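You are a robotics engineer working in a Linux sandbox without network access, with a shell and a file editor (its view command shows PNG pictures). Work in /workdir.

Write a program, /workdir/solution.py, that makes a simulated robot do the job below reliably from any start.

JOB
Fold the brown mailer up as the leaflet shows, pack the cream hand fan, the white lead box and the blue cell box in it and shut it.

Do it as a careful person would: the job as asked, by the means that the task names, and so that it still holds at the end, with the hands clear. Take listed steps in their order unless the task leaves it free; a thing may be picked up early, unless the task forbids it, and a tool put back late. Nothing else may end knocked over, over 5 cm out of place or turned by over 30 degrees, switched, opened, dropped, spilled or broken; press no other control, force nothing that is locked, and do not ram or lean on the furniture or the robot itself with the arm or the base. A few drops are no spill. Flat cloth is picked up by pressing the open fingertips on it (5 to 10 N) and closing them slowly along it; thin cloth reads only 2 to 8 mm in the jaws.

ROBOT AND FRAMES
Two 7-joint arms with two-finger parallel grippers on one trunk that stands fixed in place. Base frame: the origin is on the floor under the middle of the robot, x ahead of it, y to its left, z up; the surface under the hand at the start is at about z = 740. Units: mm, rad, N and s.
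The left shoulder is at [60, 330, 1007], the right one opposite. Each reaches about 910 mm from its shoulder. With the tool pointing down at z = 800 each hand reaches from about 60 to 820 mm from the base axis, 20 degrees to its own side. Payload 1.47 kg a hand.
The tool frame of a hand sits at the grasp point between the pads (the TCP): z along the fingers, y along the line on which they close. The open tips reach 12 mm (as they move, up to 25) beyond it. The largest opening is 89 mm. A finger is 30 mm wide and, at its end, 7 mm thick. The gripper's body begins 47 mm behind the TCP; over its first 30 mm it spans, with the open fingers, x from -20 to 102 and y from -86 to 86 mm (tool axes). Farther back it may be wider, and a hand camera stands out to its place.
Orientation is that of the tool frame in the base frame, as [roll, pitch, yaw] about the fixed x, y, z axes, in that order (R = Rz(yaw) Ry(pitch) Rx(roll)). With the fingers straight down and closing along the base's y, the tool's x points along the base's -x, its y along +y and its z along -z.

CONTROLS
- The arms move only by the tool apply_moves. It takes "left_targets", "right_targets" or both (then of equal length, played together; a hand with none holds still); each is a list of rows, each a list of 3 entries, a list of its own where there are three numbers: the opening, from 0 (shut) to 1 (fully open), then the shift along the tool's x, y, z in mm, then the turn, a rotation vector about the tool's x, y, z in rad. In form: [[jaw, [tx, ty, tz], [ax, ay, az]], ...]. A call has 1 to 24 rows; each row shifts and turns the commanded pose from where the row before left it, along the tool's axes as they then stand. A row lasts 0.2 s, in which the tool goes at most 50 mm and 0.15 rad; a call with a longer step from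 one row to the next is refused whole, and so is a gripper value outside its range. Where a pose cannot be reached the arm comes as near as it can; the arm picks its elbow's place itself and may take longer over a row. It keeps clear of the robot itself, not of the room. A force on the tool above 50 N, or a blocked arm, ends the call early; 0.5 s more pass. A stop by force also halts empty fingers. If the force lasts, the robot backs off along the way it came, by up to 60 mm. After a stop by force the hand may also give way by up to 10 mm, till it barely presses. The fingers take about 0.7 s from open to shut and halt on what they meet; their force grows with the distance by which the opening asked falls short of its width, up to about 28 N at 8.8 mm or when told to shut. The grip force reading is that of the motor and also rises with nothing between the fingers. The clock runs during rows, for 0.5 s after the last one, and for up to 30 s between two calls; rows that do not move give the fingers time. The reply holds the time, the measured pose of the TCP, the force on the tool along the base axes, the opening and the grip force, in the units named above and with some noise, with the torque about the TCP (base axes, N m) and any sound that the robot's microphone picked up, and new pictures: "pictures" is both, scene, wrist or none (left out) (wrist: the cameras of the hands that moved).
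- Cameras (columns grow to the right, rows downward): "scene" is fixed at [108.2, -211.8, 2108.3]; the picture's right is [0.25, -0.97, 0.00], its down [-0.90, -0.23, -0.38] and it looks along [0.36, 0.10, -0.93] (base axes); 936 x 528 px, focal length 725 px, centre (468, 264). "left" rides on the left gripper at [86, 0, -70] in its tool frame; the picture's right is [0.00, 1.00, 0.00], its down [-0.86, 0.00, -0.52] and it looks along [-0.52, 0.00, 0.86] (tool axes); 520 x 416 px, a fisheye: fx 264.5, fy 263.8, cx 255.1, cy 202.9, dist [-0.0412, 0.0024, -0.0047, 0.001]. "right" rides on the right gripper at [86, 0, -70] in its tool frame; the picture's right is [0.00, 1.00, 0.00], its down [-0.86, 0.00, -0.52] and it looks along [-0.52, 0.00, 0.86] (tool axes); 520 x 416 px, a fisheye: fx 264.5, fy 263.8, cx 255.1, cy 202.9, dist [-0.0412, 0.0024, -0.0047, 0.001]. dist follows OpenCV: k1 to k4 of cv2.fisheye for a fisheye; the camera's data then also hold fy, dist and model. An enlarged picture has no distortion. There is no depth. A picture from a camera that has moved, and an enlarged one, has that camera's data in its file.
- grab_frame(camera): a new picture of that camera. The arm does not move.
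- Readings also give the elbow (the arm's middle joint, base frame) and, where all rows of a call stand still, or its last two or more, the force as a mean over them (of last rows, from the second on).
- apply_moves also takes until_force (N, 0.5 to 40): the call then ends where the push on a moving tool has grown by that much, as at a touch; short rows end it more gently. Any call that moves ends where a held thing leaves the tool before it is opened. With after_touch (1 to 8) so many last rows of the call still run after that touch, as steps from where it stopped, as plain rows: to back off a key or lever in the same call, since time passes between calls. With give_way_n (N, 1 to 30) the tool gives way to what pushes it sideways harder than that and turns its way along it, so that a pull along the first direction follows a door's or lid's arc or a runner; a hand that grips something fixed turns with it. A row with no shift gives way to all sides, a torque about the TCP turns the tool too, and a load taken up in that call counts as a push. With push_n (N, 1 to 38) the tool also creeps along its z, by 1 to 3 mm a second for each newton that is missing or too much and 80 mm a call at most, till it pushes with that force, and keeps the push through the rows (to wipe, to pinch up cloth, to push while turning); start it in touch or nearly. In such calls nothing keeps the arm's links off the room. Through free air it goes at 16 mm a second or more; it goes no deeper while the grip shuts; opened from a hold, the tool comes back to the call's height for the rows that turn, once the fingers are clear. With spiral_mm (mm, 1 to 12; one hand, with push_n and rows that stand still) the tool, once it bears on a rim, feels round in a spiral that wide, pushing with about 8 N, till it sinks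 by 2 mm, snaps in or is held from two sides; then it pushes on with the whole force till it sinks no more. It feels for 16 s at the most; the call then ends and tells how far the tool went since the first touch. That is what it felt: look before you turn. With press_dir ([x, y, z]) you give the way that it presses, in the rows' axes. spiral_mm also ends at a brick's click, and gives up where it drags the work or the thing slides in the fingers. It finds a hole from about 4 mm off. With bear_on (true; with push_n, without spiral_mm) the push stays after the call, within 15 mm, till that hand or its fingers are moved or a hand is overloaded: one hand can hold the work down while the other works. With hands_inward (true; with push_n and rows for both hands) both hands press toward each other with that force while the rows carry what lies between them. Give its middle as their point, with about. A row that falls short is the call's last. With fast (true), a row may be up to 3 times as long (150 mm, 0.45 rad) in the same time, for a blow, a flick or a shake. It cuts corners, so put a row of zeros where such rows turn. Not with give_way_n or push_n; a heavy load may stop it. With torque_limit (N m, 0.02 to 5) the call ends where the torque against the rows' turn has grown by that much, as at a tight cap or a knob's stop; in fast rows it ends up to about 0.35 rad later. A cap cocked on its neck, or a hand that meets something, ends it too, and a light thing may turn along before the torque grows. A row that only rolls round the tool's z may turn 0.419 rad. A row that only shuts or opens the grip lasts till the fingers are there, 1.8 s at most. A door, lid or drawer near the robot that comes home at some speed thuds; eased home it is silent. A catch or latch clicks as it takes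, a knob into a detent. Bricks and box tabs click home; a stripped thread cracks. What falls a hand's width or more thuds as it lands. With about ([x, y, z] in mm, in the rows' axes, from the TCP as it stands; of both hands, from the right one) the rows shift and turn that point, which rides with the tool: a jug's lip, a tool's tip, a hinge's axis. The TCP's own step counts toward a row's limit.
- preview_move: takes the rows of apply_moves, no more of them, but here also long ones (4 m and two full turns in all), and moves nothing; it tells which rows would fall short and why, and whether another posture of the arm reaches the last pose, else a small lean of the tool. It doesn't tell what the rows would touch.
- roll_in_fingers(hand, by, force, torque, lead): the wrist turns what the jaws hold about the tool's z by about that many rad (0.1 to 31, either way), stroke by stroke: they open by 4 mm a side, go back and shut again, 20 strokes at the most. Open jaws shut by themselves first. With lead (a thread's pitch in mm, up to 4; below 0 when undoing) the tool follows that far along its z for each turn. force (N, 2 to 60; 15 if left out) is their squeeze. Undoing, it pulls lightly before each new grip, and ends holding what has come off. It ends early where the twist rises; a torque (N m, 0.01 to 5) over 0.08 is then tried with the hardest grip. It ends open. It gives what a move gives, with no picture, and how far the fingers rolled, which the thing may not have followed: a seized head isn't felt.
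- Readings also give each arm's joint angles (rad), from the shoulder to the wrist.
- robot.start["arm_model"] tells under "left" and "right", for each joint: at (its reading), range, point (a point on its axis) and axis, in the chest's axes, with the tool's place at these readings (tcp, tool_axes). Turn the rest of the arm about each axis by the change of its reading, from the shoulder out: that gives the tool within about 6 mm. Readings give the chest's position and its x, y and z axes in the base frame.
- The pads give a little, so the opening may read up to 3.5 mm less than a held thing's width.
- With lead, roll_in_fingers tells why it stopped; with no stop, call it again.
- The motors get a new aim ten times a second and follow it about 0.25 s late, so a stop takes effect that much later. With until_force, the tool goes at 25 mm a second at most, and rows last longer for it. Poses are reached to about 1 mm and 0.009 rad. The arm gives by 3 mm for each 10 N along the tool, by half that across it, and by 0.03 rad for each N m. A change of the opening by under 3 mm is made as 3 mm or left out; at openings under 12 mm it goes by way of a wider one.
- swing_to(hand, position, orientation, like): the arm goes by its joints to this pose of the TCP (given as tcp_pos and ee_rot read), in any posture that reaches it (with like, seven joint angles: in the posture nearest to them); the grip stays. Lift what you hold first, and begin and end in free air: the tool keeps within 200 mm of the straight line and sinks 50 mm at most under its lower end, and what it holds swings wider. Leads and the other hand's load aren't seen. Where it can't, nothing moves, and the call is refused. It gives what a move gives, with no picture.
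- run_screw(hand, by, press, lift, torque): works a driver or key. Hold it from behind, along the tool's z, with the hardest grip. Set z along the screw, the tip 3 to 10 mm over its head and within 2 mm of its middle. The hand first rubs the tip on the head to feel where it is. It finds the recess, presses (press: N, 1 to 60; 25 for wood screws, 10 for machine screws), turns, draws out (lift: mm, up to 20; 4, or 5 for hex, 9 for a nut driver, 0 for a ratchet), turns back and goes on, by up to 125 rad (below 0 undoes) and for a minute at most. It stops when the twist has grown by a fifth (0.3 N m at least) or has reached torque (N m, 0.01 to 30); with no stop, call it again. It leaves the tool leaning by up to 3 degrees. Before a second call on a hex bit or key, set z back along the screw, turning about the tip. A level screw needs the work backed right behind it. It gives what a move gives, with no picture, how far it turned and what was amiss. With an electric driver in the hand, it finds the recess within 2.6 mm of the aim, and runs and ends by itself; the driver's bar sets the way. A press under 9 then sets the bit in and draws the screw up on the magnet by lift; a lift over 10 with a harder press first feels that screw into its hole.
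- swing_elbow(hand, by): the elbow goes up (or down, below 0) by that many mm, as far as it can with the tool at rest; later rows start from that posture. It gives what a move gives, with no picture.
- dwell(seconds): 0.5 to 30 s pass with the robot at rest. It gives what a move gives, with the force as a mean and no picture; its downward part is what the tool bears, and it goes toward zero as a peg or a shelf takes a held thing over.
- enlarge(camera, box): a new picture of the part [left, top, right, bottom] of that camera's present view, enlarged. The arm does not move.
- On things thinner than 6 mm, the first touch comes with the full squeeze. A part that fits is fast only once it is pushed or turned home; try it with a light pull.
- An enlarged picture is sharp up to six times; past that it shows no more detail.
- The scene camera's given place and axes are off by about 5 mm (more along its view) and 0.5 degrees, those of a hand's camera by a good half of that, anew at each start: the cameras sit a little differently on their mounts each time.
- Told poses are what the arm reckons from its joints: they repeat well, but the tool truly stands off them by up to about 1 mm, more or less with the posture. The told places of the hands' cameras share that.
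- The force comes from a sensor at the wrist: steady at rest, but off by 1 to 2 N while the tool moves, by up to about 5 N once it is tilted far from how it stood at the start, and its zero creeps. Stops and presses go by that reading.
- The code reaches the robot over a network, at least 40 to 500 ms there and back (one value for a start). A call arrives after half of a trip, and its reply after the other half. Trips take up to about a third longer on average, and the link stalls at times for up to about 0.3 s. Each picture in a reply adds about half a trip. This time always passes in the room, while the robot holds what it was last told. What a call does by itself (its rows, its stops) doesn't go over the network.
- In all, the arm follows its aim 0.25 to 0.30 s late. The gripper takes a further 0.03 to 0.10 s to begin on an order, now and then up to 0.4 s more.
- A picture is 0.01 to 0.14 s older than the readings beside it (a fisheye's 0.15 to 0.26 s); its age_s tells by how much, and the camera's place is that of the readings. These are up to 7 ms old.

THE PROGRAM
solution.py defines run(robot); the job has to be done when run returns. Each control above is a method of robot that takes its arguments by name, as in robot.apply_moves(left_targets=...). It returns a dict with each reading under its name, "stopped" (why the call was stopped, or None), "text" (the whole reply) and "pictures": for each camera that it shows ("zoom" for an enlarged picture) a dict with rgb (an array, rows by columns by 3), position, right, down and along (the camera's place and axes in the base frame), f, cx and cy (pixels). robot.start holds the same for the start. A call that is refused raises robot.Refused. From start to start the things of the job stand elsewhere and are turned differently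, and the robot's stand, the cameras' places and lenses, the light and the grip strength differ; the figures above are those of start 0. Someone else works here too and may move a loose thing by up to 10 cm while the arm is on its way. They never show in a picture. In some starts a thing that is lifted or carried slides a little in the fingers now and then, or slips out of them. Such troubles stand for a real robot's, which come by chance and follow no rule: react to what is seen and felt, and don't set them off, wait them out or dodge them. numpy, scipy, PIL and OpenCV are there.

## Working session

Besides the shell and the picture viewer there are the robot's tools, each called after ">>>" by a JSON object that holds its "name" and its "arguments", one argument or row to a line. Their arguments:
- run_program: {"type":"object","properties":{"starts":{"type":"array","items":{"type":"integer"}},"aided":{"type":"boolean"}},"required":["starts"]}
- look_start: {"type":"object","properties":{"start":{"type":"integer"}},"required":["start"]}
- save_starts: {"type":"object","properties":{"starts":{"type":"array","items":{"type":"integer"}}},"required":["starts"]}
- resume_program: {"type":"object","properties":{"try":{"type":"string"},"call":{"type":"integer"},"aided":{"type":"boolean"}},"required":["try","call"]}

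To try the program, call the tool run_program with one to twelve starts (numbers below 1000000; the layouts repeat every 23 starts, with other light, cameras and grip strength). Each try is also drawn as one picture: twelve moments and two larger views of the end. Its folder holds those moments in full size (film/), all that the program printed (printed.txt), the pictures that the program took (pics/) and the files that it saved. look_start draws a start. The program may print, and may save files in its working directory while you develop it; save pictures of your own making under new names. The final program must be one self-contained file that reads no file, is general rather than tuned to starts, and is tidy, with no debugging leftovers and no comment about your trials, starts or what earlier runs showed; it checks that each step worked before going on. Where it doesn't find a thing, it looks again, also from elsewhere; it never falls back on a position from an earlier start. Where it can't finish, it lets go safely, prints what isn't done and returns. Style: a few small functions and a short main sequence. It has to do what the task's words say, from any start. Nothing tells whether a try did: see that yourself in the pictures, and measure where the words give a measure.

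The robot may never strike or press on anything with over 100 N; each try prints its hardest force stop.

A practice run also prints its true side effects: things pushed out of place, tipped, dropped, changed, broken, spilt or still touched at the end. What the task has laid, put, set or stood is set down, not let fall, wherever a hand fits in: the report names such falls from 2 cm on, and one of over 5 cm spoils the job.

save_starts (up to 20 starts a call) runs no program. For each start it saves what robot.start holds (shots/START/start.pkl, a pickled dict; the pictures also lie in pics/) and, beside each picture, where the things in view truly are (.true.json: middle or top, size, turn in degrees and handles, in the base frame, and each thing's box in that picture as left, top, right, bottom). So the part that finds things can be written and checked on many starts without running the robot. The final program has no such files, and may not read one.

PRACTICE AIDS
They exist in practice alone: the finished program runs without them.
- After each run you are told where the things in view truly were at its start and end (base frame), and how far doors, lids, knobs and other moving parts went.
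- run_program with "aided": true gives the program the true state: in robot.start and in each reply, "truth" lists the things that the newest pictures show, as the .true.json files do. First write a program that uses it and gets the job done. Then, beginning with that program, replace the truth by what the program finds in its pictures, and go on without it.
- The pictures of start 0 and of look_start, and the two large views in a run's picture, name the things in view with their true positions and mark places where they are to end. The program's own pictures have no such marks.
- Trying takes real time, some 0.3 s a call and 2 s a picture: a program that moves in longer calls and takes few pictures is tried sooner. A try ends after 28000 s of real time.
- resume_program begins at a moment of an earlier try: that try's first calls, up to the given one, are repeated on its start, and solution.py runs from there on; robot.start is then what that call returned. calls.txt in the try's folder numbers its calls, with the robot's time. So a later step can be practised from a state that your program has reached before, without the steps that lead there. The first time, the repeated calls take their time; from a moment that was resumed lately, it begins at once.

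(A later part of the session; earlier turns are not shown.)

```bash
cd /workdir; cat dev/p/d_see.py dev/p/e_find.py
```

```text
GROUND = ['table', 'floor']


def colours(rgb):
    """Masks of the colours of the scene, after a white balance on the table's green."""
    r, g, b = cv2.GaussianBlur(rgb.astype(np.float32), (0, 0), 0.8).transpose(2, 0, 1)
    green = (r < 0.75 * g - 3) & (b < 1.1 * g)
    cast = np.median(b[green] / g[green]) / 0.87 if green.mean() > 0.02 else 1
    r, b = r * cast ** 0.6, b / cast
    blue = (b > 1.15 * g + 4) & (b + r > 1.95 * g)
    ground = (r < 0.84 * g - 3) & (b + r < 1.9 * g)
    card = (r > 1.07 * g) & (g > 1.22 * b + 2) & (r < 1.6 * g) & (g < 1.8 * b)
    return {'table': ground & (b < 1.08 * g), 'floor': ground & (b > 1.12 * g), 'card': card, 'blue': blue,
            'pale': (r > 0.88 * g) & (r < 1.25 * g) & (g > 65) & ~card & ~blue}


def camera_pose(picture, error):
    """The told place of a camera, put right by its mounting error (mm and degrees along its own axes)."""
    told = pose(picture['position'], np.column_stack([picture[k] for k in ('right', 'down', 'along')]))
    return told @ pose(error[:3], cv2.Rodrigues(np.radians(error[3:]))[0])


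def sample(picture, rays):
    """The colours that a picture shows along rays in its camera's axes; black where it shows nothing of use."""
    rgb, (x, y, z) = picture['rgb'].copy(), np.moveaxis(rays, -1, 0)
    scale = 1 / np.maximum(z, 1e-6)
    if picture.get('model') == 'fisheye':
        out = np.hypot(x, y) + 1e-9
        angle = np.arctan2(out, z)
        scale = np.minimum(angle, 1.4) * np.polyval([*picture['dist'][::-1], 1], np.minimum(angle, 1.4) ** 2) / out
        rgb[int(picture['cy'] + 0.5 * picture['fy']):] = 0  # the gripper's body
    columns, rows = picture['cx'] + picture['f'] * scale * x, picture['cy'] + picture.get('fy', picture['f']) * scale * y
    return cv2.remap(rgb, *np.clip([columns, rows], -9, 9999).astype(np.float32), cv2.INTER_LINEAR)


def plan_view(picture, error, frame, reach, step):
    """Colour masks of a square in the plane of a frame; rows go along its y and columns along its x."""
    x, y = np.meshgrid(*[np.arange(-reach, reach + 1, step)] * 2)
    T = np.linalg.inv(camera_pose(picture, error)) @ frame
    return colours(sample(picture, np.dstack([x, y]) @ T[:3, :2].T + T[:3, 3]))


class Outline:
    """Where a picture shows a colour, and where the background, round the given solids; free of distortion."""
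    SIZE = 560

    def __init__(self, picture, error, solids, colour, background):
        corners = np.vstack(solids) @ np.linalg.inv(camera_pose(picture, error)).T
        ahead = (corners.min(0) + corners.max(0))[:3] / 2
        radius = np.linalg.norm(corners[:, :3] - ahead, axis=1).max() + 40
        self.picture, self.f = picture, self.SIZE / 2 * np.linalg.norm(ahead) / radius
        self.turn = pose(R=Rot.align_vectors([unit(ahead)], [Z])[0].as_matrix())
        x, y = (np.indices([self.SIZE] * 2)[::-1] - self.SIZE / 2) / self.f
        masks = colours(sample(picture, np.dstack([x, y, np.ones_like(x)]) @ self.turn[:3, :3].T))
        self.rgb = sample(picture, np.dstack([x, y, np.ones_like(x)]) @ self.turn[:3, :3].T)  # DEV
        fore, back = (cv2.GaussianBlur(np.any([masks[c] for c in names], 0).astype(np.float32), (0, 0), 1 + self.f / picture['f'])
                      for names in (colour, background))
        self.known = np.uint8(fore + back > 0.6) * 255
        self.shown = self.shrunk(np.uint8(fore > back) * 255)

    def shrunk(self, mask):
        return cv2.resize(mask & self.known, None, fx=0.25, fy=0.25, interpolation=cv2.INTER_AREA).astype(np.float32) / 255

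    def drawn(self, solids, error):
        T, mask = np.linalg.inv(camera_pose(self.picture, error) @ self.turn), np.zeros_like(self.known)
        for corners in solids:
            p = corners @ T.T
            pixels = 16 * (self.f * p[:, :2] / np.maximum(p[:, 2:3], 10) + self.SIZE / 2)
            cv2.fillConvexPoly(mask, cv2.convexHull(pixels.astype(np.int32)), 255, shift=4)
        return mask


def fit(pictures, colour, background, model, unknowns):
    """Tune the unknowns (each a first guess, its spread and a small step) from coarse to fine, until the solids that
    model makes of them match the pictures. Gives the values, the share of the area that misses and the share in view."""
    def masks(x):
        solids, errors = model(x)
        return [o.drawn(solids, errors[camera]) for o, (camera, _) in zip(outlines, pictures)]

    def misses(x, blur):
        return np.concatenate([cv2.GaussianBlur(o.shrunk(m) - o.shown, (0, 0), blur).ravel() for o, m in zip(outlines, masks(x))])

    guess, spread, step = np.array(unknowns, float).T
    x, stiff, (solids, errors) = guess.copy(), np.diag(0.05 / spread ** 2), model(guess)
    outlines = [Outline(picture, errors[camera], solids, colour, background) for camera, picture in pictures]
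    for blur in (7, 3, 1.2):
        for _ in range(10):
            J = np.array([(misses(x + d, blur) - misses(x - d, blur)) / (2 * d.sum()) for d in np.diag(step)])
            change = np.linalg.solve(J @ J.T + stiff, stiff @ (guess - x) - J @ misses(x, blur))
            size = np.abs(change / step).max() / blur
            x += change / max(1, size / 3)
            if size < 0.08:
                break
    whole = masks(x)
    seen = [o.shrunk(m) for o, m in zip(outlines, whole)]
    fit.last = outlines, seen  # DEV
    wrong = sum((np.abs(m - o.shown) * cv2.dilate(m, np.ones((13, 13)))).sum() for o, m in zip(outlines, seen))
    return x, (wrong + 1) / (np.sum(seen) + 1), np.sum(seen) / (np.count_nonzero(whole) / 16 + 1)


def lying(T, turn_step):
    """The unknowns of a thing that lies on the table near T."""
    return list(zip(place_of(T), (50, 50, 30), (1.5, 1.5, turn_step)))


def lookout(s):
    return tips((s * 240, -40, 300), (s * 18, -28))


def outer_lookout(s):
    return tips((s * 190, 20, 300), (s * 8, 0), s * U)


def inner_lookout(s):
    return tips((s * 270, 40, 190), (s * 25, 0), 0.3 * V - s * U)


def view_from(rig, where, pictures='wrist'):
    """Raise both hands, take them to these lookouts, or as near as they come, and give the pictures."""
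    low = {s: pose((s * 30, -20, 260 - rig.here(s)[2, 3])) @ rig.here(s) for s in HAND if rig.here(s)[2, 3] < 200}
    if low:
        rig.attempt(low)
    rig.attempt({s: where(s) for s in HAND})
    rig.move({s: rig.here(s) for s in HAND}, {s: OPEN for s in HAND}, pictures=pictures)
    return rig.pictures()


def votes(rig, pictures, frame, reach, step, plus, minus):
    """A plan of the table in which the pictures vote for the colours plus and against the colours minus."""
    plans = [plan_view(picture, rig.error[camera], frame, reach, step) for camera, picture in pictures]
    return np.sign(sum(np.float32(np.any([m[c] for c in plus], 0)) - np.any([m[c] for c in minus], 0) for m in plans))


def footprint(solids, reach, step):
    mask = np.zeros([2 * reach // step + 1] * 2, np.uint8)
    for corners in solids:
        cv2.fillConvexPoly(mask, cv2.convexHull(np.int32((corners[:, :2] + reach) / step + 0.5)), 1)
    return mask


def search_blank(rig, pictures):
    """Slide and turn the flat blank's shape over a plan of the table."""
    plan, best = votes(rig, pictures, on_table(500, 0, 0), 900, 6, ['card'], GROUND), []
    for yaw in range(-180, 180, 4):
        shape = np.float32(footprint(mailer_solids(turned(Z, yaw)), 420, 6))
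        _, score, _, (x, y) = cv2.minMaxLoc(cv2.filter2D(plan, -1, 1.3 * shape - 0.3 * cv2.dilate(shape, np.ones((15, 15))), borderType=0))
        best.append((score / shape.sum(), 500 + 6 * x - 900, 6 * y - 900, yaw))
    score, *place = max(best)
    return on_table(*place) if score > 0.4 else None


def calibrate(rig, pictures):
    """Fit the flat blank's place and the hand cameras' mounting errors to pictures taken from several sides."""
    def model(x):
        return mailer_solids(on_table(*x[:3])), {'left': x[3:9], 'right': x[9:]}
    x, miss, _ = fit(pictures, ['card'], GROUND, model, lying(rig.box, 0.5) + ([(0, 3, 2)] * 3 + [(0, 0.3, 0.3)] * 3) * 2)
    rig.note('calibrate', miss, x[3:])  # DEV
    rig.box = on_table(*x[:3])
    rig.error.update(model(x)[1])
    return miss < 0.03


def find_edge(rig, pictures):
    """The table's front edge, as a frame with x along it and y onto the table."""
    frame, best = rig.box @ pose(-100 * V), []
    plan = votes(rig, pictures, frame, 450, 2, ['table'], ['floor'])
    points, sign = 2.0 * np.argwhere(plan)[:, ::-1] - 450, plan[plan != 0]
    for yaw in np.arange(-50, 50, 0.25):
        profile = np.bincount(np.int32(points @ [-sin(yaw), cos(yaw)] + 700.5), sign, 1400)
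        rise = np.convolve(profile, np.r_[np.linspace(0, 1, 12), 0, np.linspace(-1, 0, 12)], 'same')
        best.append((rise.max(), yaw, rise.argmax() - 700))
    score, yaw, offset = max(best)
    rig.note('edge score', score)  # DEV
    return frame @ turned(Z, yaw) @ pose(offset * V) if score > 200 else None


def measure(rig, pictures, **expected):
    """Fit the mailer's place and the named creases, from their expected and their former angles. Tells whether it fits."""
    def model(x):
        return mailer_solids(on_table(*x[:3]), **{**rig.fold, **dict(zip(expected, x[3:]))}), rig.error
    for angles in (expected.values(), [rig.fold.get(name, 0) for name in expected]):
        x, miss, seen = fit(pictures, ['card'], GROUND, model, lying(rig.box, 0.5) + [(deg, 20, 2) for deg in angles])
        rig.compare(x, expected, miss, seen)  # DEV
        if miss < 0.03 and seen > 0.3:
            rig.box = on_table(*x[:3])
            rig.fold.update(zip(expected, x[3:]))
            return True
    return False


def look(rig, **expected):
    if not any(measure(rig, view_from(rig, where), **expected) for where in (lookout, outer_lookout, lookout)):
        raise Stuck('the mailer does not look as it should')


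def sight(rig, name, picture, guess):
    """Fit an item to one picture. Gives its place, the share of it that misses and the share in view."""
    x, miss, seen = fit([picture], ITEMS[name].colours, GROUND + ['card'], lambda x: (item_solids(name, on_table(*x)), rig.error), lying(guess, 1.5))
    rig.note('sight', name, picture[0], x, miss, seen)  # DEV
    return on_table(*x), miss, seen


def search_item(rig, name, pictures):
    """Try the item's shape on each blob of its colour and size. Tells whether one fits."""
    area = footprint(ITEMS[name].solids, 120, 3).sum()
    for camera, picture in pictures:
        mask = np.uint8(plan_view(picture, rig.error[camera], on_table(500, 0, 0, 12), 750, 3)[ITEMS[name].colours[0]])
        mask = cv2.morphologyEx(cv2.morphologyEx(mask, cv2.MORPH_CLOSE, np.ones((3, 3))), cv2.MORPH_OPEN, np.ones((4, 4)))
        for blob in cv2.findContours(mask, cv2.RETR_EXTERNAL, cv2.CHAIN_APPROX_NONE)[0]:
            (x, y), (w, h), yaw = cv2.minAreaRect(blob)
            if 0.5 < cv2.contourArea(blob) / area < 2.5 and max(w, h) < 3 * np.sqrt(area):
                guesses = [on_table(500 + 3 * x - 750, 3 * y - 750, yaw + 90 * (h > w) + flip) for flip in (0, 180)]
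                place, miss, seen = min((sight(rig, name, (camera, picture), guess) for guess in guesses), key=lambda found: found[1])
                if miss < 0.2 and seen > 0.7:
                    rig.items[name] = place
                    return True
    return False


def find_item(rig, name, pictures=()):
    """Search the pictures at hand, and then new ones from the lookouts and from over both sides of the table."""
    def aside(v):
        return lambda s: tips((s * 380, v, 280), (0, -15))
    if not search_item(rig, name, pictures):
        if not any(search_item(rig, name, view_from(rig, where, 'both')) for where in (lookout, aside(-80), aside(120), lookout)):
            raise Stuck(f'the {name} is not to be seen')


def survey(rig):
    """Find the blank, the table's edge and the items. Gives the pictures that were taken."""
    blank = search_blank(rig, rig.pictures())
    for s in sorted(HAND, key=lambda s: s * rig.aim[s][1, 3]):
        rig.swing(s, tips((s * 260, 0, 300), cam=s * U))
    for _ in range(3):
        if blank is not None:
            rig.box = blank
            pictures = [p for where in (outer_lookout, inner_lookout, lookout) for p in view_from(rig, where, 'both')][::-1]
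            close = [p for p in pictures if p[0] != 'scene']
            rig.edge = find_edge(rig, close) if calibrate(rig, close) else None
            if rig.edge is not None:
                for name in ITEMS:
                    find_item(rig, name, close + pictures)
                return pictures
        blank = search_blank(rig, view_from(rig, lookout, 'both'))
    raise Stuck("the flat mailer or the table's edge is not to be seen")
```

```bash
cd /workdir; cat dev/p/k_items.py dev/p/m_fold.py
```

```text
def pick(rig, name):
    """Grip the item, looking again on the way in case it has been moved. Gives the hand's pose in the item's frame."""
    s, _, _, along, width, height, _ = ITEMS[name]
    hold = tips((along, 0, height), cam=U, gap=width)

    def grasp():
        T = np.linalg.inv(rig.box) @ rig.items[name]
        if len(ITEMS[name].solids) == 1 and T[:3, 0] @ (V + 0.6 * U) < 0:
            rig.items[name], T = rig.items[name] @ turned(Z, 180), T @ turned(Z, 180)
        return T @ hold

    for _ in range(5):
        rig.move({s: pose(110 * Z) @ grasp()}, {s: width + 26}, rest=1, pictures='wrist')
        if not search_item(rig, name, rig.pictures()):
            find_item(rig, name)
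            continue
        rig.move({s: [pose(110 * Z) @ grasp(), pose(55 * Z) @ grasp()]}, speed=30)
        if rig.attempt({s: grasp()}, speed=10, until_force=5, pictures='wrist'):
            place, miss, seen = sight(rig, name, rig.pictures()[0], rig.items[name])
            shift, turn = step_between(rig.items[name], place)
            if miss < 0.3 and seen > 0.3 and np.linalg.norm(shift) < 6 and abs(turn[2]) < 0.15:
                if abs(rig.grip(s, 0) - width) < 5:
                    return pose(-shift[0] * U) @ hold
                rig.grip(s, width + 26)
        rig.shift(s, 110 * Z)
    raise Stuck(f'the {name} cannot be gripped')


def holds(rig, name):
    return abs(rig.opening(ITEMS[name].hand) - ITEMS[name].width) < 6


def set_down(rig, name, T):
    """Lower the held item until it bears, and let go if that is at the hand pose T. Tells whether it was."""
    s = ITEMS[name].hand
    rig.attempt({s: pose(14 * Z) @ T}, speed=10, until_force=4) and rig.attempt({s: pose(-3 * Z) @ T}, speed=3, until_force=3)
    rig.note('set down', rig.here(s)[2, 3] - T[2, 3])  # DEV
    if not holds(rig, name) or rig.here(s)[2, 3] > T[2, 3] + 12:
        return False
    rig.grip(s, ITEMS[name].width + 7)
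    return True


def park(rig, name, place):
    s = ITEMS[name].hand
    for _ in range(3):
        hold = pick(rig, name)
        there = np.linalg.inv(rig.box) @ pose(place[:3, 3] - rig.items[name][:3, 3]) @ rig.items[name] @ hold
        done = rig.attempt({s: [pose(30 * Z) @ rig.here(s), pose(30 * Z) @ there]}, speed=30) and set_down(rig, name, there)
        if done:
            rig.items[name] = rig.box @ there @ np.linalg.inv(hold)
        rig.shift(s, 110 * Z)
        if done:
            return
    raise Stuck(f'the {name} cannot be set aside')


def clear_space(rig, pictures, route):
    """Move each item that lies where the blank or the hands will pass to the nearest free part of the table."""
    spot, reach, step = route[-1], 700, 4
    local = np.linalg.inv(spot)
    passed = [c for A, B in zip(route, route[1:]) for k in range(7) for c in mailer_solids(local @ between(A, B, k / 6))]
    passed = footprint(passed + [bar(-265, 265, 800, 0, 0)], reach, step)
    free = (cv2.medianBlur(votes(rig, pictures, spot, reach, step, ['table'], ['floor', 'card', 'pale', 'blue']), 5) > 0) & ~passed.astype(bool)
    shifts = sorted(((u, v) for u in range(-300, 301, 10) for v in range(-300, 301, 10)), key=lambda d: np.hypot(*d))

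    def room(area, name, place):
        solids = item_solids(name, local @ place)
        points = np.vstack(solids + [c.mean(0) for c in solids])[:, :2]
        return step * area[tuple(np.clip(np.int32((points + reach) / step + 0.5), 0, len(area) - 1).T[::-1])].min()

    def distances(mask):
        return cv2.distanceTransform(np.uint8(mask), cv2.DIST_L2, 3)

    for name, item in ITEMS.items():
        if room(distances(passed == 0), name, rig.items[name]) < 18:
            area = distances(free)
            places = (spot @ pose((*d, 0)) @ local @ rig.items[name] for d in shifts)
            place = next((T for T in places if room(area, name, T) > 32 and 260 < np.hypot(T[0, 3] - 60, T[1, 3] + 330 * item.hand) < 620), None)
            if place is None:
                raise Stuck(f'there is no room to set the {name} aside')
            park(rig, name, place)
            free &= footprint(item_solids(name, local @ place), reach, step) == 0


def pack(rig, name):
    s, (u, v, turn, lean) = ITEMS[name].hand, ITEMS[name].berth
    berth = pose((u, v, CARD)) @ turned(Z, turn)
    for _ in range(3):
        hold = pick(rig, name)
        there = berth @ turned(U, lean) @ hold
        beside = pose((s * 300, -20, 88)) @ turned(Z, 90 - s * 45) @ hold
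        if rig.attempt({s: [pose(88 * Z) @ rig.here(s), beside, pose(85 * Z) @ there]}, speed=35, rest=1) and set_down(rig, name, there):
            rig.move({s: rig.here(s) @ pose(-85 * Z)}, speed=25, rest=1, pictures='wrist')
            sight(rig, name, rig.pictures()[0], rig.box @ berth)
            rig.move({s: [pose((s * 150, -30, 140)) @ there, lookout(s)]})
            return
        raise Stuck('pack')


def lifting_side(rig):
    """The side on which the front wall lies nearer to the table's edge."""
    return 1 if rig.box[:3, 0] @ rig.edge[:3, 1] < 0 else -1


def overhanging(rig):
    """Where the blank has to lie for the end of its front wall to stand out over the table's edge."""
    end = np.linalg.inv(rig.edge) @ rig.box @ [lifting_side(rig) * 98, -HALF_V - WALL, 0, 1]
    return pose(-max(end[1] + 28, 0) * rig.edge[:3, 1]) @ rig.box


def working_spot(rig):
    inward = rig.edge[:3, 1]
    edge = rig.edge[:3, 3] @ inward
    return pose(inward * max(min(450, edge + 140), edge + 95) + TABLE * Z, rig.edge[:3, :3])


def drag_to_edge(rig):
    for _ in range(5):
        s, way = -lifting_side(rig), step_between(rig.box, overhanging(rig))[0]
        if np.linalg.norm(way) < 9:
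            return
        touch = tips((0, 60, CARD), gap=OPEN)
        rig.move({s: pose(25 * Z) @ touch}, {s: OPEN})
        rig.press(s, touch, 6)
        rig.attempt({s: pose(1.4 * way) @ rig.here(s)}, speed=5, push_n=6)
        rig.lift(s, 40 * Z)
        look(rig)
    raise Stuck("the blank does not slide to the table's edge")


def fold_front_wall(rig):
    """Lift the wall's overhanging end from beyond the table's edge and crease it down over the floor."""
    def at(deg, out=0):
        along, outward = np.array([0, -cos(deg), sin(deg)]), np.array([0, -sin(deg), -cos(deg)])
        hinge = np.array([s * 98, -HALF_V, CARD / 2]) + outward * CARD / 2
        if deg < 68:
            inset = np.interp(deg, [0, 40], [3, 0]) - out
            return tips(hinge + along * (WALL - inset), (0, -22), off=(15.5, 0, -16))
        return tips(hinge + along * 55 + outward * 4, (0, -22), off=(11.5, 0, -4))
    drag_to_edge(rig)
    s = lifting_side(rig)
    holder = tips((-s * 20, 25, CARD), (-s * 18, 0))
    rig.move({s: pose(90 * Z) @ at(0, 16), -s: pose(30 * Z) @ holder}, {s: 0, -s: 0})
    rig.press(-s, holder, 18, 2 * V)
    rig.move({s: pose(30 * Z) @ at(0, 16)})
    rig.move({s: at(0, 16)}, speed=10, until_force=8)
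    rig.move({s: [at(deg) for deg in range(0, 41, 5)]}, speed=8)
    rig.move({s: [at(deg) for deg in range(48, 153, 8)]}, speed=12, rest=2)
    rig.move({s: [at(deg) for deg in range(132, 59, -20)] + [pose(60 * Z) @ at(60)]})
    rig.lift(-s, 110 * Z)


def pinch_front_wall(rig, s, u=60, lean=18):
    grasp = tips((s * u, -HALF_V, 42), (s * lean, 0), s * U)
    rig.move({s: pose((0, -14, 60)) @ grasp}, {s: 70}, rest=1)
    rig.move({s: [pose(-10 * V) @ grasp, grasp]}, speed=25)
    if not 1 < rig.grip(s, 0) < 7:
        raise Stuck('the front wall is not between the fingers')
    return grasp


def behind_lid(s, deg, u, r, lean):
    """Shut fingertips against the outside of the back wall or lid, which stand at deg, r from the floor's crease."""
    back = np.interp(deg, [110, 165], [15, 6])
    return tips((s * u, HALF_V + r * cos(deg) + back * sin(deg), r * sin(deg) - back * cos(deg)), (s * lean[0], lean[1]))


def under_wing(s, deg):
    return behind_lid(s, deg, np.interp(deg, [55, 90], [130, 95]), 155, (np.interp(deg, [35, 95], [68, 50]), np.interp(deg, [35, 95], [-20, 30])))


def raise_lid(rig, s):
    """The other hand slides the blank to the working spot by its front wall and tips it up, so that
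    hand s gets under the lid's wing and can raise the lid and the back wall together."""
    grasp, under = pinch_front_wall(rig, -s), under_wing(s, 32)
    rig.box = working_spot(rig)
    rig.move({-s: [pose(Z) @ grasp, grasp], s: lookout(s)}, {s: 0}, speed=25, turn=0.07)
    rig.move({-s: turned(V, -s * 21, -s * FLAP_END * U) @ grasp, s: pose((s * 110, -90, 130)) @ under}, speed=30)
    rig.move({s: [pose((s * 90, 0, 60)) @ under, pose((s * 60, 0, 6)) @ under]})
    rig.move({s: under}, speed=20)
    rig.move({-s: grasp}, speed=15)
    rig.grip(-s, 60)
    holder = tips((-s * 25, -5, CARD + 4), (-s * 20, -14), -s * U)
    rig.shift(-s, 80 * Z)
    rig.move({-s: [pose(120 * Z) @ holder, pose(50 * Z) @ holder]}, {-s: 0})
    rig.press(-s, holder)
    rig.move({s: [under_wing(s, deg) for deg in range(35, 96, 10)]}, speed=20, rest=1)
    rig.move({s: [under_wing(s, deg) for deg in range(85, 34, -10)]}, speed=30)
    rig.lift(-s, 110 * Z)


def fold_back_wall(rig, s=1):
    """Crease the back wall down over the floor, so that it stays upright when it has sprung back."""
    raise_lid(rig, s)
    holder = tips((-s * 166, -10, CARD + 7), (-s * 36, 0), V - s * U)
    rig.move({-s: [pose((-s * 20, 0, 100)) @ holder, pose(20 * Z) @ holder]})
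    rig.press(-s, holder, 20, -3 * V)
    over = [behind_lid(s, 97, 30, 120, (38, 32)), behind_lid(s, 100, -30, 80, (30, 26))]
    over += [behind_lid(s, deg, -40, 54, (22, np.interp(deg, [104, 140], [22, 0]))) for deg in range(106, 171, 8)]
    rig.move({s: [under_wing(s, deg) for deg in range(45, 96, 10)] + over[:3]}, speed=20)
    rig.move({s: over[3:]}, speed=12, rest=2)
    rig.call('dwell', seconds=7)
    rig.move({s: over[-2:1:-2] + [behind_lid(s, 82, 0, 80, (25, 24)), behind_lid(s, 76, 230, 110, (28, 15))]}, speed=30)
    rig.lift(-s, (-s * 30, 0, 110))


def fold_ears(rig, s):
    """Walk the shut fingertips round each ear's hinge until it lies close to its wall.
    The other hand holds the floor down, and its body keeps the lid from tipping forward."""
    def back(deg):
        at = s * (115 + np.interp(deg, [-60, 0, 90], [52, 63, 50])), 114
        return against(panel('back_ear', s, back=87, back_ear=deg), at, (s * 34, np.interp(deg, [-60, 0, 120, 165], [4, -4, -14, -26])), s * U)

    def front(deg):
        return against(panel('front_ear', s, front=68, front_ear=deg), (s * 167, -105), (s * 15, 0), s * U)

    holder = tips((-s * 65, 14, CARD), cam=-s * U)
    rig.move({-s: [pose((-s * 150, -20, 120)) @ holder, pose((-s * 40, -50, 100)) @ holder, pose((0, -25, 40)) @ holder],
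              s: [pose((s * 100, -120, 60)) @ back(-75), pose((s * 80, 30, 40)) @ back(-75)]}, {s: 0, -s: 0})
    rig.press(-s, holder, 18)
    rig.move({s: pose((0, 30, 40)) @ back(-75)})
    for ear, first, last in ((back, -75, 166), (front, -45, 160)):
        rig.move({s: pose((105 - ear(first)[2, 3]) * Z) @ ear(first)}, rest=1)
        rig.move({s: ear(first)}, speed=25)
        rig.move({s: [ear(deg) for deg in [*range(first, last, 15), last]]}, speed=15, rest=1)
        rig.move({s: [ear(135), ear(105), ear(70), pose((s * 50, 0, 70)) @ ear(60)]})
    rig.lift(-s, (-s * 40, -50, 100))


def fold_side(rig, s):
    """Raise the side flap, roll its inner wall over the ears and push its tabs along the floor until they click home."""
    def under(deg):
        spin = np.interp(deg, [50, 90], [0, 90])
        return against(panel('outer', s, outer=deg), (s * 228, -10), (s * np.interp(deg, [40, 90], [62, 25]), 0), cos(spin) * V + s * sin(spin) * U)

    def over(deg):
        P = panel('inner', s, outer=90, top=min(deg, 95), inner=max(deg - 95, 0))
        return against(P, (s * np.interp(deg, [0, 90, 120, 150], [228, 233, 236, 247]), -10), (s * np.interp(deg, [0, 60, 150], [25, 15, -12]), 0), s * U)

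    start = tips((s * 216, -10, 66), (s * 62, 0))
    rig.move({s: pose((s * 90, 0, 70)) @ start}, {s: 0})
    grasp = pinch_front_wall(rig, -s, 38, 25)
    pivot = HALF_U if rig.fold.get(HAND[-s] + '_outer', 0) > 45 else FLAP_END
    rig.move({-s: turned(V, -s * np.degrees(np.arcsin(92 / (pivot + 228))), -s * pivot * U) @ grasp}, speed=30)
    rig.move({s: [pose((s * 60, 0, 5)) @ start, start]}, speed=25)
    rig.move({-s: grasp, s: under(42)}, speed=12)
    rig.bear(-s, grasp, 15, 3)
    rig.move({s: [under(deg) for deg in range(50, 91, 10)]}, speed=15)
    low, seat = tips((s * 75, -10, 9), (-s * 14, 0), s * U), tips((s * 114, -10, 72), cam=s * U)
    rig.move({s: [over(deg) for deg in range(15, 156, 10)] + [low]}, speed=12)
    rig.attempt({s: low}, rest=20, push_n=27, press_dir=(low[:3, :3].T @ unit([s, 0, 0.15])).tolist())
    rig.lift(s, -s * 40 * U)
    rig.move({s: [pose((-s * 30, 0, 15)) @ seat, pose(10 * Z) @ seat]}, speed=25)
    rig.attempt({s: pose(-12 * Z) @ seat}, speed=3, until_force=15)
    rig.move({s: pose((s * 60, 0, 70)) @ seat})
    rig.grip(-s, 50)
    rig.lift(-s, 90 * Z)
```

```bash
cd /workdir; cat dev/p/n_lid.py dev/p/x_main.py dev/p/y_dev.py
```

```text
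def fold_wings(rig):
    """Both hands pinch a wing from above; each in turn bends its own in while the other steadies the lid."""
    def grasp(s, deg, back_off=0):
        upright = tips((s * 143, HALF_V, 180), (s * 24, 0), -s * U)
        return panel('wing', s, back=90, wing=deg) @ np.linalg.inv(panel('back', back=90)) @ upright @ pose(-back_off * Z)
    rig.move({s: pose((s * 40, -90, 20)) @ grasp(s, 0, 55) for s in HAND}, {s: 70 for s in HAND})
    rig.move({s: [grasp(s, 0, 55), grasp(s, 0)] for s in HAND}, speed=25)
    rig.move({s: grasp(s, 0) for s in HAND}, {s: 0 for s in HAND})
    for s in HAND:
        rig.move({s: [grasp(s, deg) for deg in (*range(20, 121, 20), 100, 80, 60)]}, speed=15)
    rig.attempt({s: grasp(s, 60) for s in HAND}, {s: 24 for s in HAND})
    rig.move({s: [grasp(s, 60, 55), pose((s * 70, -20, 0)) @ grasp(s, 60, 55)] for s in HAND})


def over_wing(s, u):
    return tips((s * u, HALF_V, 160), (s * 65, 0), s * U, 64)


def flatten_wings(rig):
    """From both sides at once, slide the open jaws over the lid's edges and squeeze the wings flat against it."""
    rig.move({s: [pose((s * 30, 0, 50)) @ over_wing(s, 175), over_wing(s, 165)] for s in HAND}, {s: 64 for s in HAND}, rest=1)
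    rig.move({s: over_wing(s, 78) for s in HAND}, speed=10)
    rig.move({s: over_wing(s, 78) for s in HAND}, {s: 0 for s in HAND}, rest=4)


def fold_tuck(rig, s=1):
    """Sweep the tuck flap forward while the other hand still holds the lid."""
    def sweep(deg):
        return against(panel('tuck', back=90, tuck=deg), (s * 20, 337), (s * 25, np.interp(deg, [0, 60], [10, 0])), s * U)
    def leave(h):
        rig.grip(h, 64)
        rig.move({h: over_wing(h, 170)}, speed=20)
    flatten_wings(rig)
    leave(s)
    rig.move({s: [pose((s * 160, 30, 10)) @ sweep(0), pose(30 * V) @ sweep(0)]}, {s: 0}, rest=1)
    rig.move({s: [sweep(deg) for deg in (*range(0, 121, 15), 120, 100, 75, 50)] + [pose((s * 60, 0, 40)) @ sweep(50)]}, speed=12)
    leave(-s)


def shut_lid(rig, s=1):
    """The open jaws of hand s straddle the lid's front edge, bend the tuck flap under and lead it in behind
    the front wall; the other hand keeps the mailer from sliding back."""
    def astride(lid, flap, reach=47, lean=0):
        p = panel('tuck', back=90, lid=lid, tuck=flap) @ [0, 294 + reach, 0, 1]
        return tips(p[:3], (0, lean), s * U, 56, (0, s * 28, 0))
    def bent(lid, lean, flap=118):
        return astride(lid, flap, 56 * cos(lid + lean) / sin(flap), lean)
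    def on_lid(lid):
        p = panel('lid', back=90, lid=lid) @ [0, 250, 0, 1]
        return tips(p[:3], (0, 0), s * U, 60, (0, -s * 30, 0))
    stop = against(panel('back', back=90), (0, HALF_V + 30), (-s * 55, 45))
    way_in = [pose((-s * 190, 40, 110)) @ stop, pose((-s * 40, 35, 10)) @ stop]
    rig.move({-s: way_in, s: pose(25 * Z) @ astride(0, 45)}, {-s: 0, s: 56}, rest=1)
    rig.move({-s: [pose(15 * V) @ stop, stop]}, speed=15)
    rig.move({s: [astride(0, 45), astride(2, 60), astride(9, 74), astride(20, 90), bent(35, 0), bent(45, -4), bent(55, -9), bent(60, -11)]}, speed=12)
    rig.move({s: [bent(66, -14), bent(74, -18)]}, speed=5)
    rig.attempt({s: on_lid(75)}, {s: 60}, speed=8)
    rig.move({s: [on_lid(81), on_lid(88)]}, speed=8)
    top = tips((0, -55, 68.5), cam=s * U)
    rig.shift(s, 30 * Z)
    rig.move({s: pose(20 * Z) @ top}, {s: 0})
    rig.attempt({s: top}, speed=4, until_force=8)
    rig.move({s: pose(70 * Z) @ top, -s: way_in[::-1]})


def fold(rig, what, action, **ranges):
    """Do a folding step and see that each named crease (lowest, expected and highest angle) then stands within its range."""
    for _ in range(1):
        rig.note('==', what)  # DEV
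        action(rig)
        loose = {name: rig.fold.get(name, 0) for name in ('front', 'back', 'lid') if rig.fold.get('left_outer', 0) < 45}
        look(rig, **{**loose, **{name: usual for name, (_, usual, _) in ranges.items()}})
        if all(low <= rig.fold[name] <= high for name, (low, _, high) in ranges.items()):
            return
    raise Stuck(f'could not {what}')


def job(rig):
    pictures = survey(rig)
    clear_space(rig, pictures, [rig.box, overhanging(rig), working_spot(rig)])
    look(rig)
    fold(rig, 'raise the front wall', fold_front_wall, front=(58, 75, 100))
    fold(rig, 'raise the back wall', fold_back_wall, back=(78, 87, 100))
    for s, side in HAND.items():
        fold(rig, f'turn the {side} ears in', lambda rig: fold_ears(rig, s), **{f'{side}_{end}_ear': (50, 83, 130) for end in ('front', 'back')})
    for s, side in HAND.items():
        rig.fold.update({side + '_top': 87, side + '_inner': 93, side + '_front_ear': 90, side + '_back_ear': 90})
        fold(rig, f'lock the {side} side', lambda rig: fold_side(rig, s), **{side + '_outer': (84, 90, 96)})
    rig.fold.update(front=89, back=90, left_outer=90, right_outer=90, lid=0)
    for name in ITEMS:
        rig.note('==', name)  # DEV
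        pack(rig, name)
    look(rig, left_wing=0, right_wing=0, lid=0)
    fold(rig, 'bend the wings in', fold_wings, left_wing=(45, 58, 110), right_wing=(45, 58, 110))
    fold(rig, 'bend the tuck flap in', fold_tuck, left_wing=(87, 100, 125), right_wing=(87, 93, 125), tuck=(45, 60, 100), lid=(-15, 0, 15))
    rig.fold['tuck'] = 90
    fold(rig, 'shut the lid', shut_lid, lid=(82, 90, 100))


def run(robot):
    rig = Rig(robot)
    try:
        job(rig)
    except Stuck as trouble:
        print('Not done:', trouble)

np.set_printoptions(precision=1, suppress=True, linewidth=200)
import pickle, zlib, os, sys, time
REPLAY = None
SNAP = ()
class Tape:
    """records replies; plays the first ones back when a try is resumed"""
    def __init__(s, robot):
        s.robot = robot; s.Refused = robot.Refused; s.log = [('start', s.pack(robot.start))]; s.old = []; s.start = robot.start
        if REPLAY and not globals().get('MOCK'):
            s.old = pickle.load(open(f'/workdir/runs/{REPLAY[0]}/tape.pkl', 'rb'))[:REPLAY[1] + 1]
            s.log = s.old[:1]; s.start = s.unpack(s.old[0][1])
    def pack(s, r): return None if globals().get('MOCK') else zlib.compress(pickle.dumps(dict(r)), 1)
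    def unpack(s, b): return pickle.loads(zlib.decompress(b))
    def live(s): return len(s.log) >= len(s.old)
    def __getattr__(s, name):
        def f(**a):
            if not s.live():
                n, b = s.old[len(s.log)]; assert n == name, (len(s.log), n, name)
                s.log.append((n, b)); return s.unpack(b)
            r = getattr(s.robot, name)(**a); s.log.append((name, s.pack(r))); return r
        return f
    def save(s):
        if not globals().get('MOCK'): pickle.dump(s.log, open('tape.pkl', 'wb'))
def short(k): return ''.join(w[0] for w in k.replace('_', ' ').split())
class DevRig(Rig):
    def __init__(self, robot):
        super().__init__(Tape(robot)); self.truth = {}; self.take(self.reading); self.lines = []; self.sc = self.reading['pictures']['scene']; DevRig.me = self
    def take(self, r):
        self.last = {x['name']: x for x in r.get('truth', []) or []}
        for k, x in self.last.items():
            if k in ITEMS and k in self.truth and np.linalg.norm(np.subtract(x['centre'], self.truth[k]['centre'])) > 3:
                self.note('   moved', k, (np.linalg.inv(self.box) @ [*x['centre'], 1])[:3], 'yaw', x['yaw'] - place_of(self.box)[2], 'tilt', x['tilt'])
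        self.truth.update(self.last)
    def note(self, *a):
        self.lines.append(' '.join(f'{x:.3g}' if isinstance(x, (float, np.floating)) else str(x) for x in a))
    def call(self, name, **a):
        super().call(name, **a); r = self.reading; f = sys._getframe(1)
        while f.f_code.co_name in ('attempt', 'move', 'shift', 'grip', 'bear', 'press', 'lift', 'swing'): f = f.f_back
        hands = [s for s in (-1, 1) if HAND[s] + '_targets' in a or name != 'apply_moves']
        odd = [r['stopped'] or ''] + [l for l in r['text'].split('\n') if 'out of reach' in l] + [str(r.get('heard') or '')]
        self.note(len(self.robot.log) - 1, f"t{r['time']:.0f} {f.f_code.co_name}:{f.f_lineno}", *(f"{HAND[s][0]}{np.int32((np.linalg.inv(self.box) @ self.measured(s) @ [0, 0, tip_reach(self.opening(s)), 1])[:3].round())} F{np.int32(self.force(s).round())} g{self.opening(s):.0f}" for s in hands), *('!! ' + x for x in odd if x))
        if r.get('truth'): self.take(r)
        if f.f_code.co_name in SNAP and self.robot.live(): self.snap()
    def state(self):
        m = self.last.get('brown mailer'); d = ''
        if m: d = f"d={np.array(place_of(np.linalg.inv(self.box) @ on_table(*m['centre'][:2], m['yaw'])))} t{m['tilt']}"
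        return d + ' ' + ' '.join(f"{short(k[13:])}={x['now']:.0f}" for k, x in sorted(self.last.items()) if 'now' in x and abs(x['now']) > 2.5)
    def snap(self, half=260):
        c = self.sc; d = self.box[:3, 3] + self.box[:3, 1] * 40 + [0, 0, 60] - c['position']; z = d @ c['along']
        u = c['cx'] + c['f'] * (d @ c['right']) / z; v = c['cy'] + c['f'] * (d @ c['down']) / z; r = half * c['f'] / z
        self.take(self.robot.robot.enlarge(camera='scene', box=[int(b) for b in (max(0, u - r * 1.3), max(0, v - r), min(936, u + r * 1.3), min(528, v + r))]))
        self.note('   snap', self.state())
    def compare(self, x, names, miss, seen):
        old, self.box = self.box, on_table(*x[:3])
        self.note('LOOK', np.array(x[:3]), 'moved', np.array(place_of(np.linalg.inv(old) @ self.box)), f'miss {miss:.3f} seen {seen:.2f}', *(f'{short(k)}={v:.0f}' for k, v in zip(names, x[3:])), '| true', self.state())
        self.box = old
Rig, plain_run = DevRig, run
def run(robot):
    t = time.time()
    try: plain_run(robot)
    finally:
        me = DevRig.me; me.robot.save()
        if not globals().get('MOCK'): open('log.txt', 'w').write('\n'.join(me.lines) + '\n')
        print([l for l in me.lines if l.startswith('==')][-1:], f'{time.time() - t:.0f}s real')
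```

```bash
cd /workdir; dev/rp; ls runs | tail -8
```

```text
REPLAY = None
044_start5
045_start5
046_start5
047_start5
048_start0
048_start1
048_start6
048_start8
```

>>> {"name": "run_program", "arguments": {
  "starts": [5,0],
  "aided": true
}}

```text
start 5: the program ran to its end; ended at 169 s after 75 calls; force stops 0; side effects: none; picture: runs/049_start5/film.png
truly, at the start (base frame, mm): brown mailer middle [514.0, 52.0, 741.0], turned -69.0 degrees; cream hand fan middle [646.0, 377.0, 761.0], turned -78.0 degrees; brown mailer inside top [518.0, 54.0, 743.0], turned -69.0 degrees; white lead box middle [451.0, -251.0, 750.0], turned 117.0 degrees; blue cell box middle [658.0, -346.0, 751.0], turned -169.0 degrees; brown mailer left wall top middle [445.0, 229.0, 741.0], turned to 0.0 degrees (shut 90.0, open 0.0); brown mailer left outer wall middle [458.0, 194.0, 741.0], turned to 0.0 degrees (shut 90.0, open 0.0); brown mailer left inner wall middle [432.0, 263.0, 741.0], turned to 0.0 degrees (shut 90.0, open 0.0); brown mailer left front ear middle [358.0, 152.0, 741.0], turned to -0.0 degrees (shut 90.0, open 0.0); brown mailer right front ear middle [467.0, -127.0, 741.0], turned to -0.0 degrees (shut 90.0, open 0.0); brown mailer left back ear middle [561.0, 232.0, 741.0], turned to 0.0 degrees (shut 90.0, open 0.0); brown mailer right wall top middle [583.0, -125.0, 741.0], turned to 0.0 degrees (shut 90.0, open 0.0); brown mailer right inner wall middle [596.0, -159.0, 741.0], turned to 0.0 degrees (shut 90.0, open 0.0); brown mailer right outer wall middle [569.0, -90.0, 741.0], turned to 0.0 degrees (shut 90.0, open 0.0); brown mailer front wall middle [411.0, 12.0, 741.0], turned to 0.0 degrees (shut 90.0, open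 0.0); brown mailer back wall middle [617.0, 92.0, 741.0], turned to -0.0 degrees (shut 90.0, open 0.0)
truly, at the end (base frame, mm): brown mailer middle [450.0, 5.0, 741.0], turned -89.0 degrees; cream hand fan middle [646.0, 377.0, 761.0], turned -78.0 degrees; brown mailer inside top [454.0, 5.0, 743.0], turned -89.0 degrees; white lead box middle [423.0, -350.0, 750.0], turned 116.0 degrees; blue cell box middle [658.0, -346.0, 751.0], turned -169.0 degrees; brown mailer left lid wing middle [506.0, 139.0, 886.0], turned to 1.2 degrees (shut 90.0, open 0.0); brown mailer right lid wing middle [509.0, -126.0, 885.0], turned to 8.9 degrees (shut 90.0, open 0.0); brown mailer tuck flap middle [498.0, 6.0, 988.0], turned to 0.0 degrees (shut 90.0, open 0.0); brown mailer left front ear middle [354.0, 153.0, 771.0], turned to -4.6 degrees (shut 90.0, open 0.0); brown mailer right front ear middle [360.0, -147.0, 770.0], turned to -6.5 degrees (shut 90.0, open 0.0); brown mailer lid middle [510.0, 7.0, 884.0], turned to 0.4 degrees (shut 90.0, open 0.0); brown mailer left inner wall middle [444.0, 232.0, 743.0], turned to 1.1 degrees (shut 90.0, open 0.0); brown mailer right inner wall middle [455.0, -222.0, 742.0], turned to 0.0 degrees (shut 90.0, open 0.0); brown mailer left wall top middle [445.0, 195.0, 742.0], turned to 1.2 degrees (shut 90.0, open 0.0); brown mailer right wall top middle [454.0, -185.0, 742.0], turned to 0.0 degrees (shut 90.0, open 0.0); brown mailer left back ear middle [540.0, 150.0, 776.0], turned to -37.0 degrees (shut 90.0, open 0.0)
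truly, parts that move: brown mailer left wall top turns from 90 (shut) to 0 (open) degrees: 0 at the start, 0 to 2.2 on the way, 1.2 at the end; brown mailer left outer wall turns from 90 (shut) to 0 (open) degrees: 0 at the start, -0.1 to 4.6 on the way, -0 at the end; brown mailer left inner wall turns from 90 (shut) to 0 (open) degrees: 0 at the start, 0 to 1.9 on the way, 1.1 at the end; brown mailer left front ear turns from 90 (shut) to 0 (open) degrees: -0 at the start, -22.3 to -0 on the way, -4.6 at the end; brown mailer right front ear turns from 90 (shut) to 0 (open) degrees: -0 at the start, -22.3 to -0 on the way, -6.5 at the end; brown mailer left back ear turns from 90 (shut) to 0 (open) degrees: 0 at the start, -73.1 to 0.9 on the way, -37 at the end; brown mailer right wall top turns from 90 (shut) to 0 (open) degrees: 0 at the start, 0 to 0 on the way, 0 at the end; brown mailer right inner wall turns from 90 (shut) to 0 (open) degrees: 0 at the start, 0 to 0 on the way, 0 at the end
Not done: the mailer does not look as it should
['== raise the back wall'] 220s real

start 0: the program ran to its end; ended at 160 s after 66 calls; force stops 0; side effects: none; picture: runs/049_start0/film.png
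truly, at the start (base frame, mm): brown mailer middle [495.0, -150.0, 741.0], turned -64.0 degrees; cream hand fan middle [517.0, 300.0, 761.0], turned -126.0 degrees; brown mailer inside top [499.0, -148.0, 743.0], turned -64.0 degrees; white lead box middle [481.0, -487.0, 750.0], turned -179.0 degrees; blue cell box middle [610.0, -476.0, 751.0], turned -173.0 degrees; brown mailer left outer wall middle [428.0, -13.0, 741.0], turned to 0.0 degrees (shut 90.0, open 0.0); brown mailer left wall top middle [412.0, 21.0, 741.0], turned to 0.0 degrees (shut 90.0, open 0.0); brown mailer left back ear middle [528.0, 33.0, 741.0], turned to 0.0 degrees (shut 90.0, open 0.0); brown mailer left inner wall middle [396.0, 54.0, 741.0], turned to 0.0 degrees (shut 90.0, open 0.0); brown mailer left front ear middle [331.0, -63.0, 741.0], turned to -0.0 degrees (shut 90.0, open 0.0); brown mailer back wall middle [595.0, -101.0, 741.0], turned to -0.0 degrees (shut 90.0, open 0.0); brown mailer left lid wing middle [636.0, 67.0, 741.0], turned to 0.0 degrees (shut 90.0, open 0.0); brown mailer right front ear middle [463.0, -332.0, 741.0], turned to -0.0 degrees (shut 90.0, open 0.0); brown mailer front wall middle [396.0, -198.0, 741.0], turned to 0.0 degrees (shut 90.0, open 0.0); brown mailer right inner wall middle [595.0, -353.0, 741.0], turned to 0.0 degrees (shut 90.0, open 0.0); brown mailer lid middle [692.0, -53.0, 741.0], turned to -0.0 degrees (shut 90.0, open 0.0)
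truly, at the end (base frame, mm): brown mailer middle [451.0, 2.0, 741.0], turned -89.0 degrees; cream hand fan middle [572.0, 440.0, 761.0], turned -126.0 degrees; brown mailer inside top [455.0, 2.0, 743.0], turned -89.0 degrees; white lead box middle [481.0, -487.0, 750.0], turned -179.0 degrees; blue cell box middle [610.0, -476.0, 751.0], turned -173.0 degrees; brown mailer left lid wing middle [507.0, 136.0, 885.0], turned to 1.2 degrees (shut 90.0, open 0.0); brown mailer right lid wing middle [507.0, -130.0, 885.0], turned to 6.7 degrees (shut 90.0, open 0.0); brown mailer tuck flap middle [495.0, 3.0, 988.0], turned to 0.0 degrees (shut 90.0, open 0.0); brown mailer left front ear middle [358.0, 151.0, 771.0], turned to -2.2 degrees (shut 90.0, open 0.0); brown mailer right front ear middle [362.0, -148.0, 771.0], turned to -2.9 degrees (shut 90.0, open 0.0); brown mailer lid middle [509.0, 3.0, 883.0], turned to 0.5 degrees (shut 90.0, open 0.0); brown mailer left inner wall middle [449.0, 229.0, 743.0], turned to 1.1 degrees (shut 90.0, open 0.0); brown mailer right inner wall middle [454.0, -224.0, 742.0], turned to 0.0 degrees (shut 90.0, open 0.0); brown mailer left wall top middle [449.0, 192.0, 742.0], turned to 1.3 degrees (shut 90.0, open 0.0); brown mailer right wall top middle [454.0, -187.0, 742.0], turned to 0.0 degrees (shut 90.0, open 0.0); brown mailer left back ear middle [544.0, 146.0, 777.0], turned to -38.6 degrees (shut 90.0, open 0.0)
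truly, parts that move: brown mailer left outer wall turns from 90 (shut) to 0 (open) degrees: 0 at the start, -0.1 to 2.5 on the way, -0 at the end; brown mailer left wall top turns from 90 (shut) to 0 (open) degrees: 0 at the start, 0 to 4.8 on the way, 1.3 at the end; brown mailer left back ear turns from 90 (shut) to 0 (open) degrees: 0 at the start, -74.6 to 0.8 on the way, -38.6 at the end; brown mailer left inner wall turns from 90 (shut) to 0 (open) degrees: 0 at the start, 0 to 4.2 on the way, 1.1 at the end; brown mailer left front ear turns from 90 (shut) to 0 (open) degrees: -0 at the start, -16.3 to -0 on the way, -2.2 at the end; brown mailer back wall turns from 90 (shut) to 0 (open) degrees: -0 at the start, -0 to 161.2 on the way, 97.3 at the end; brown mailer left lid wing turns from 90 (shut) to 0 (open) degrees: 0 at the start, 0 to 1.2 on the way, 1.2 at the end; brown mailer right front ear turns from 90 (shut) to 0 (open) degrees: -0 at the start, -16.3 to -0 on the way, -2.9 at the end
Not done: the mailer does not look as it should
['== raise the back wall'] 209s real
```

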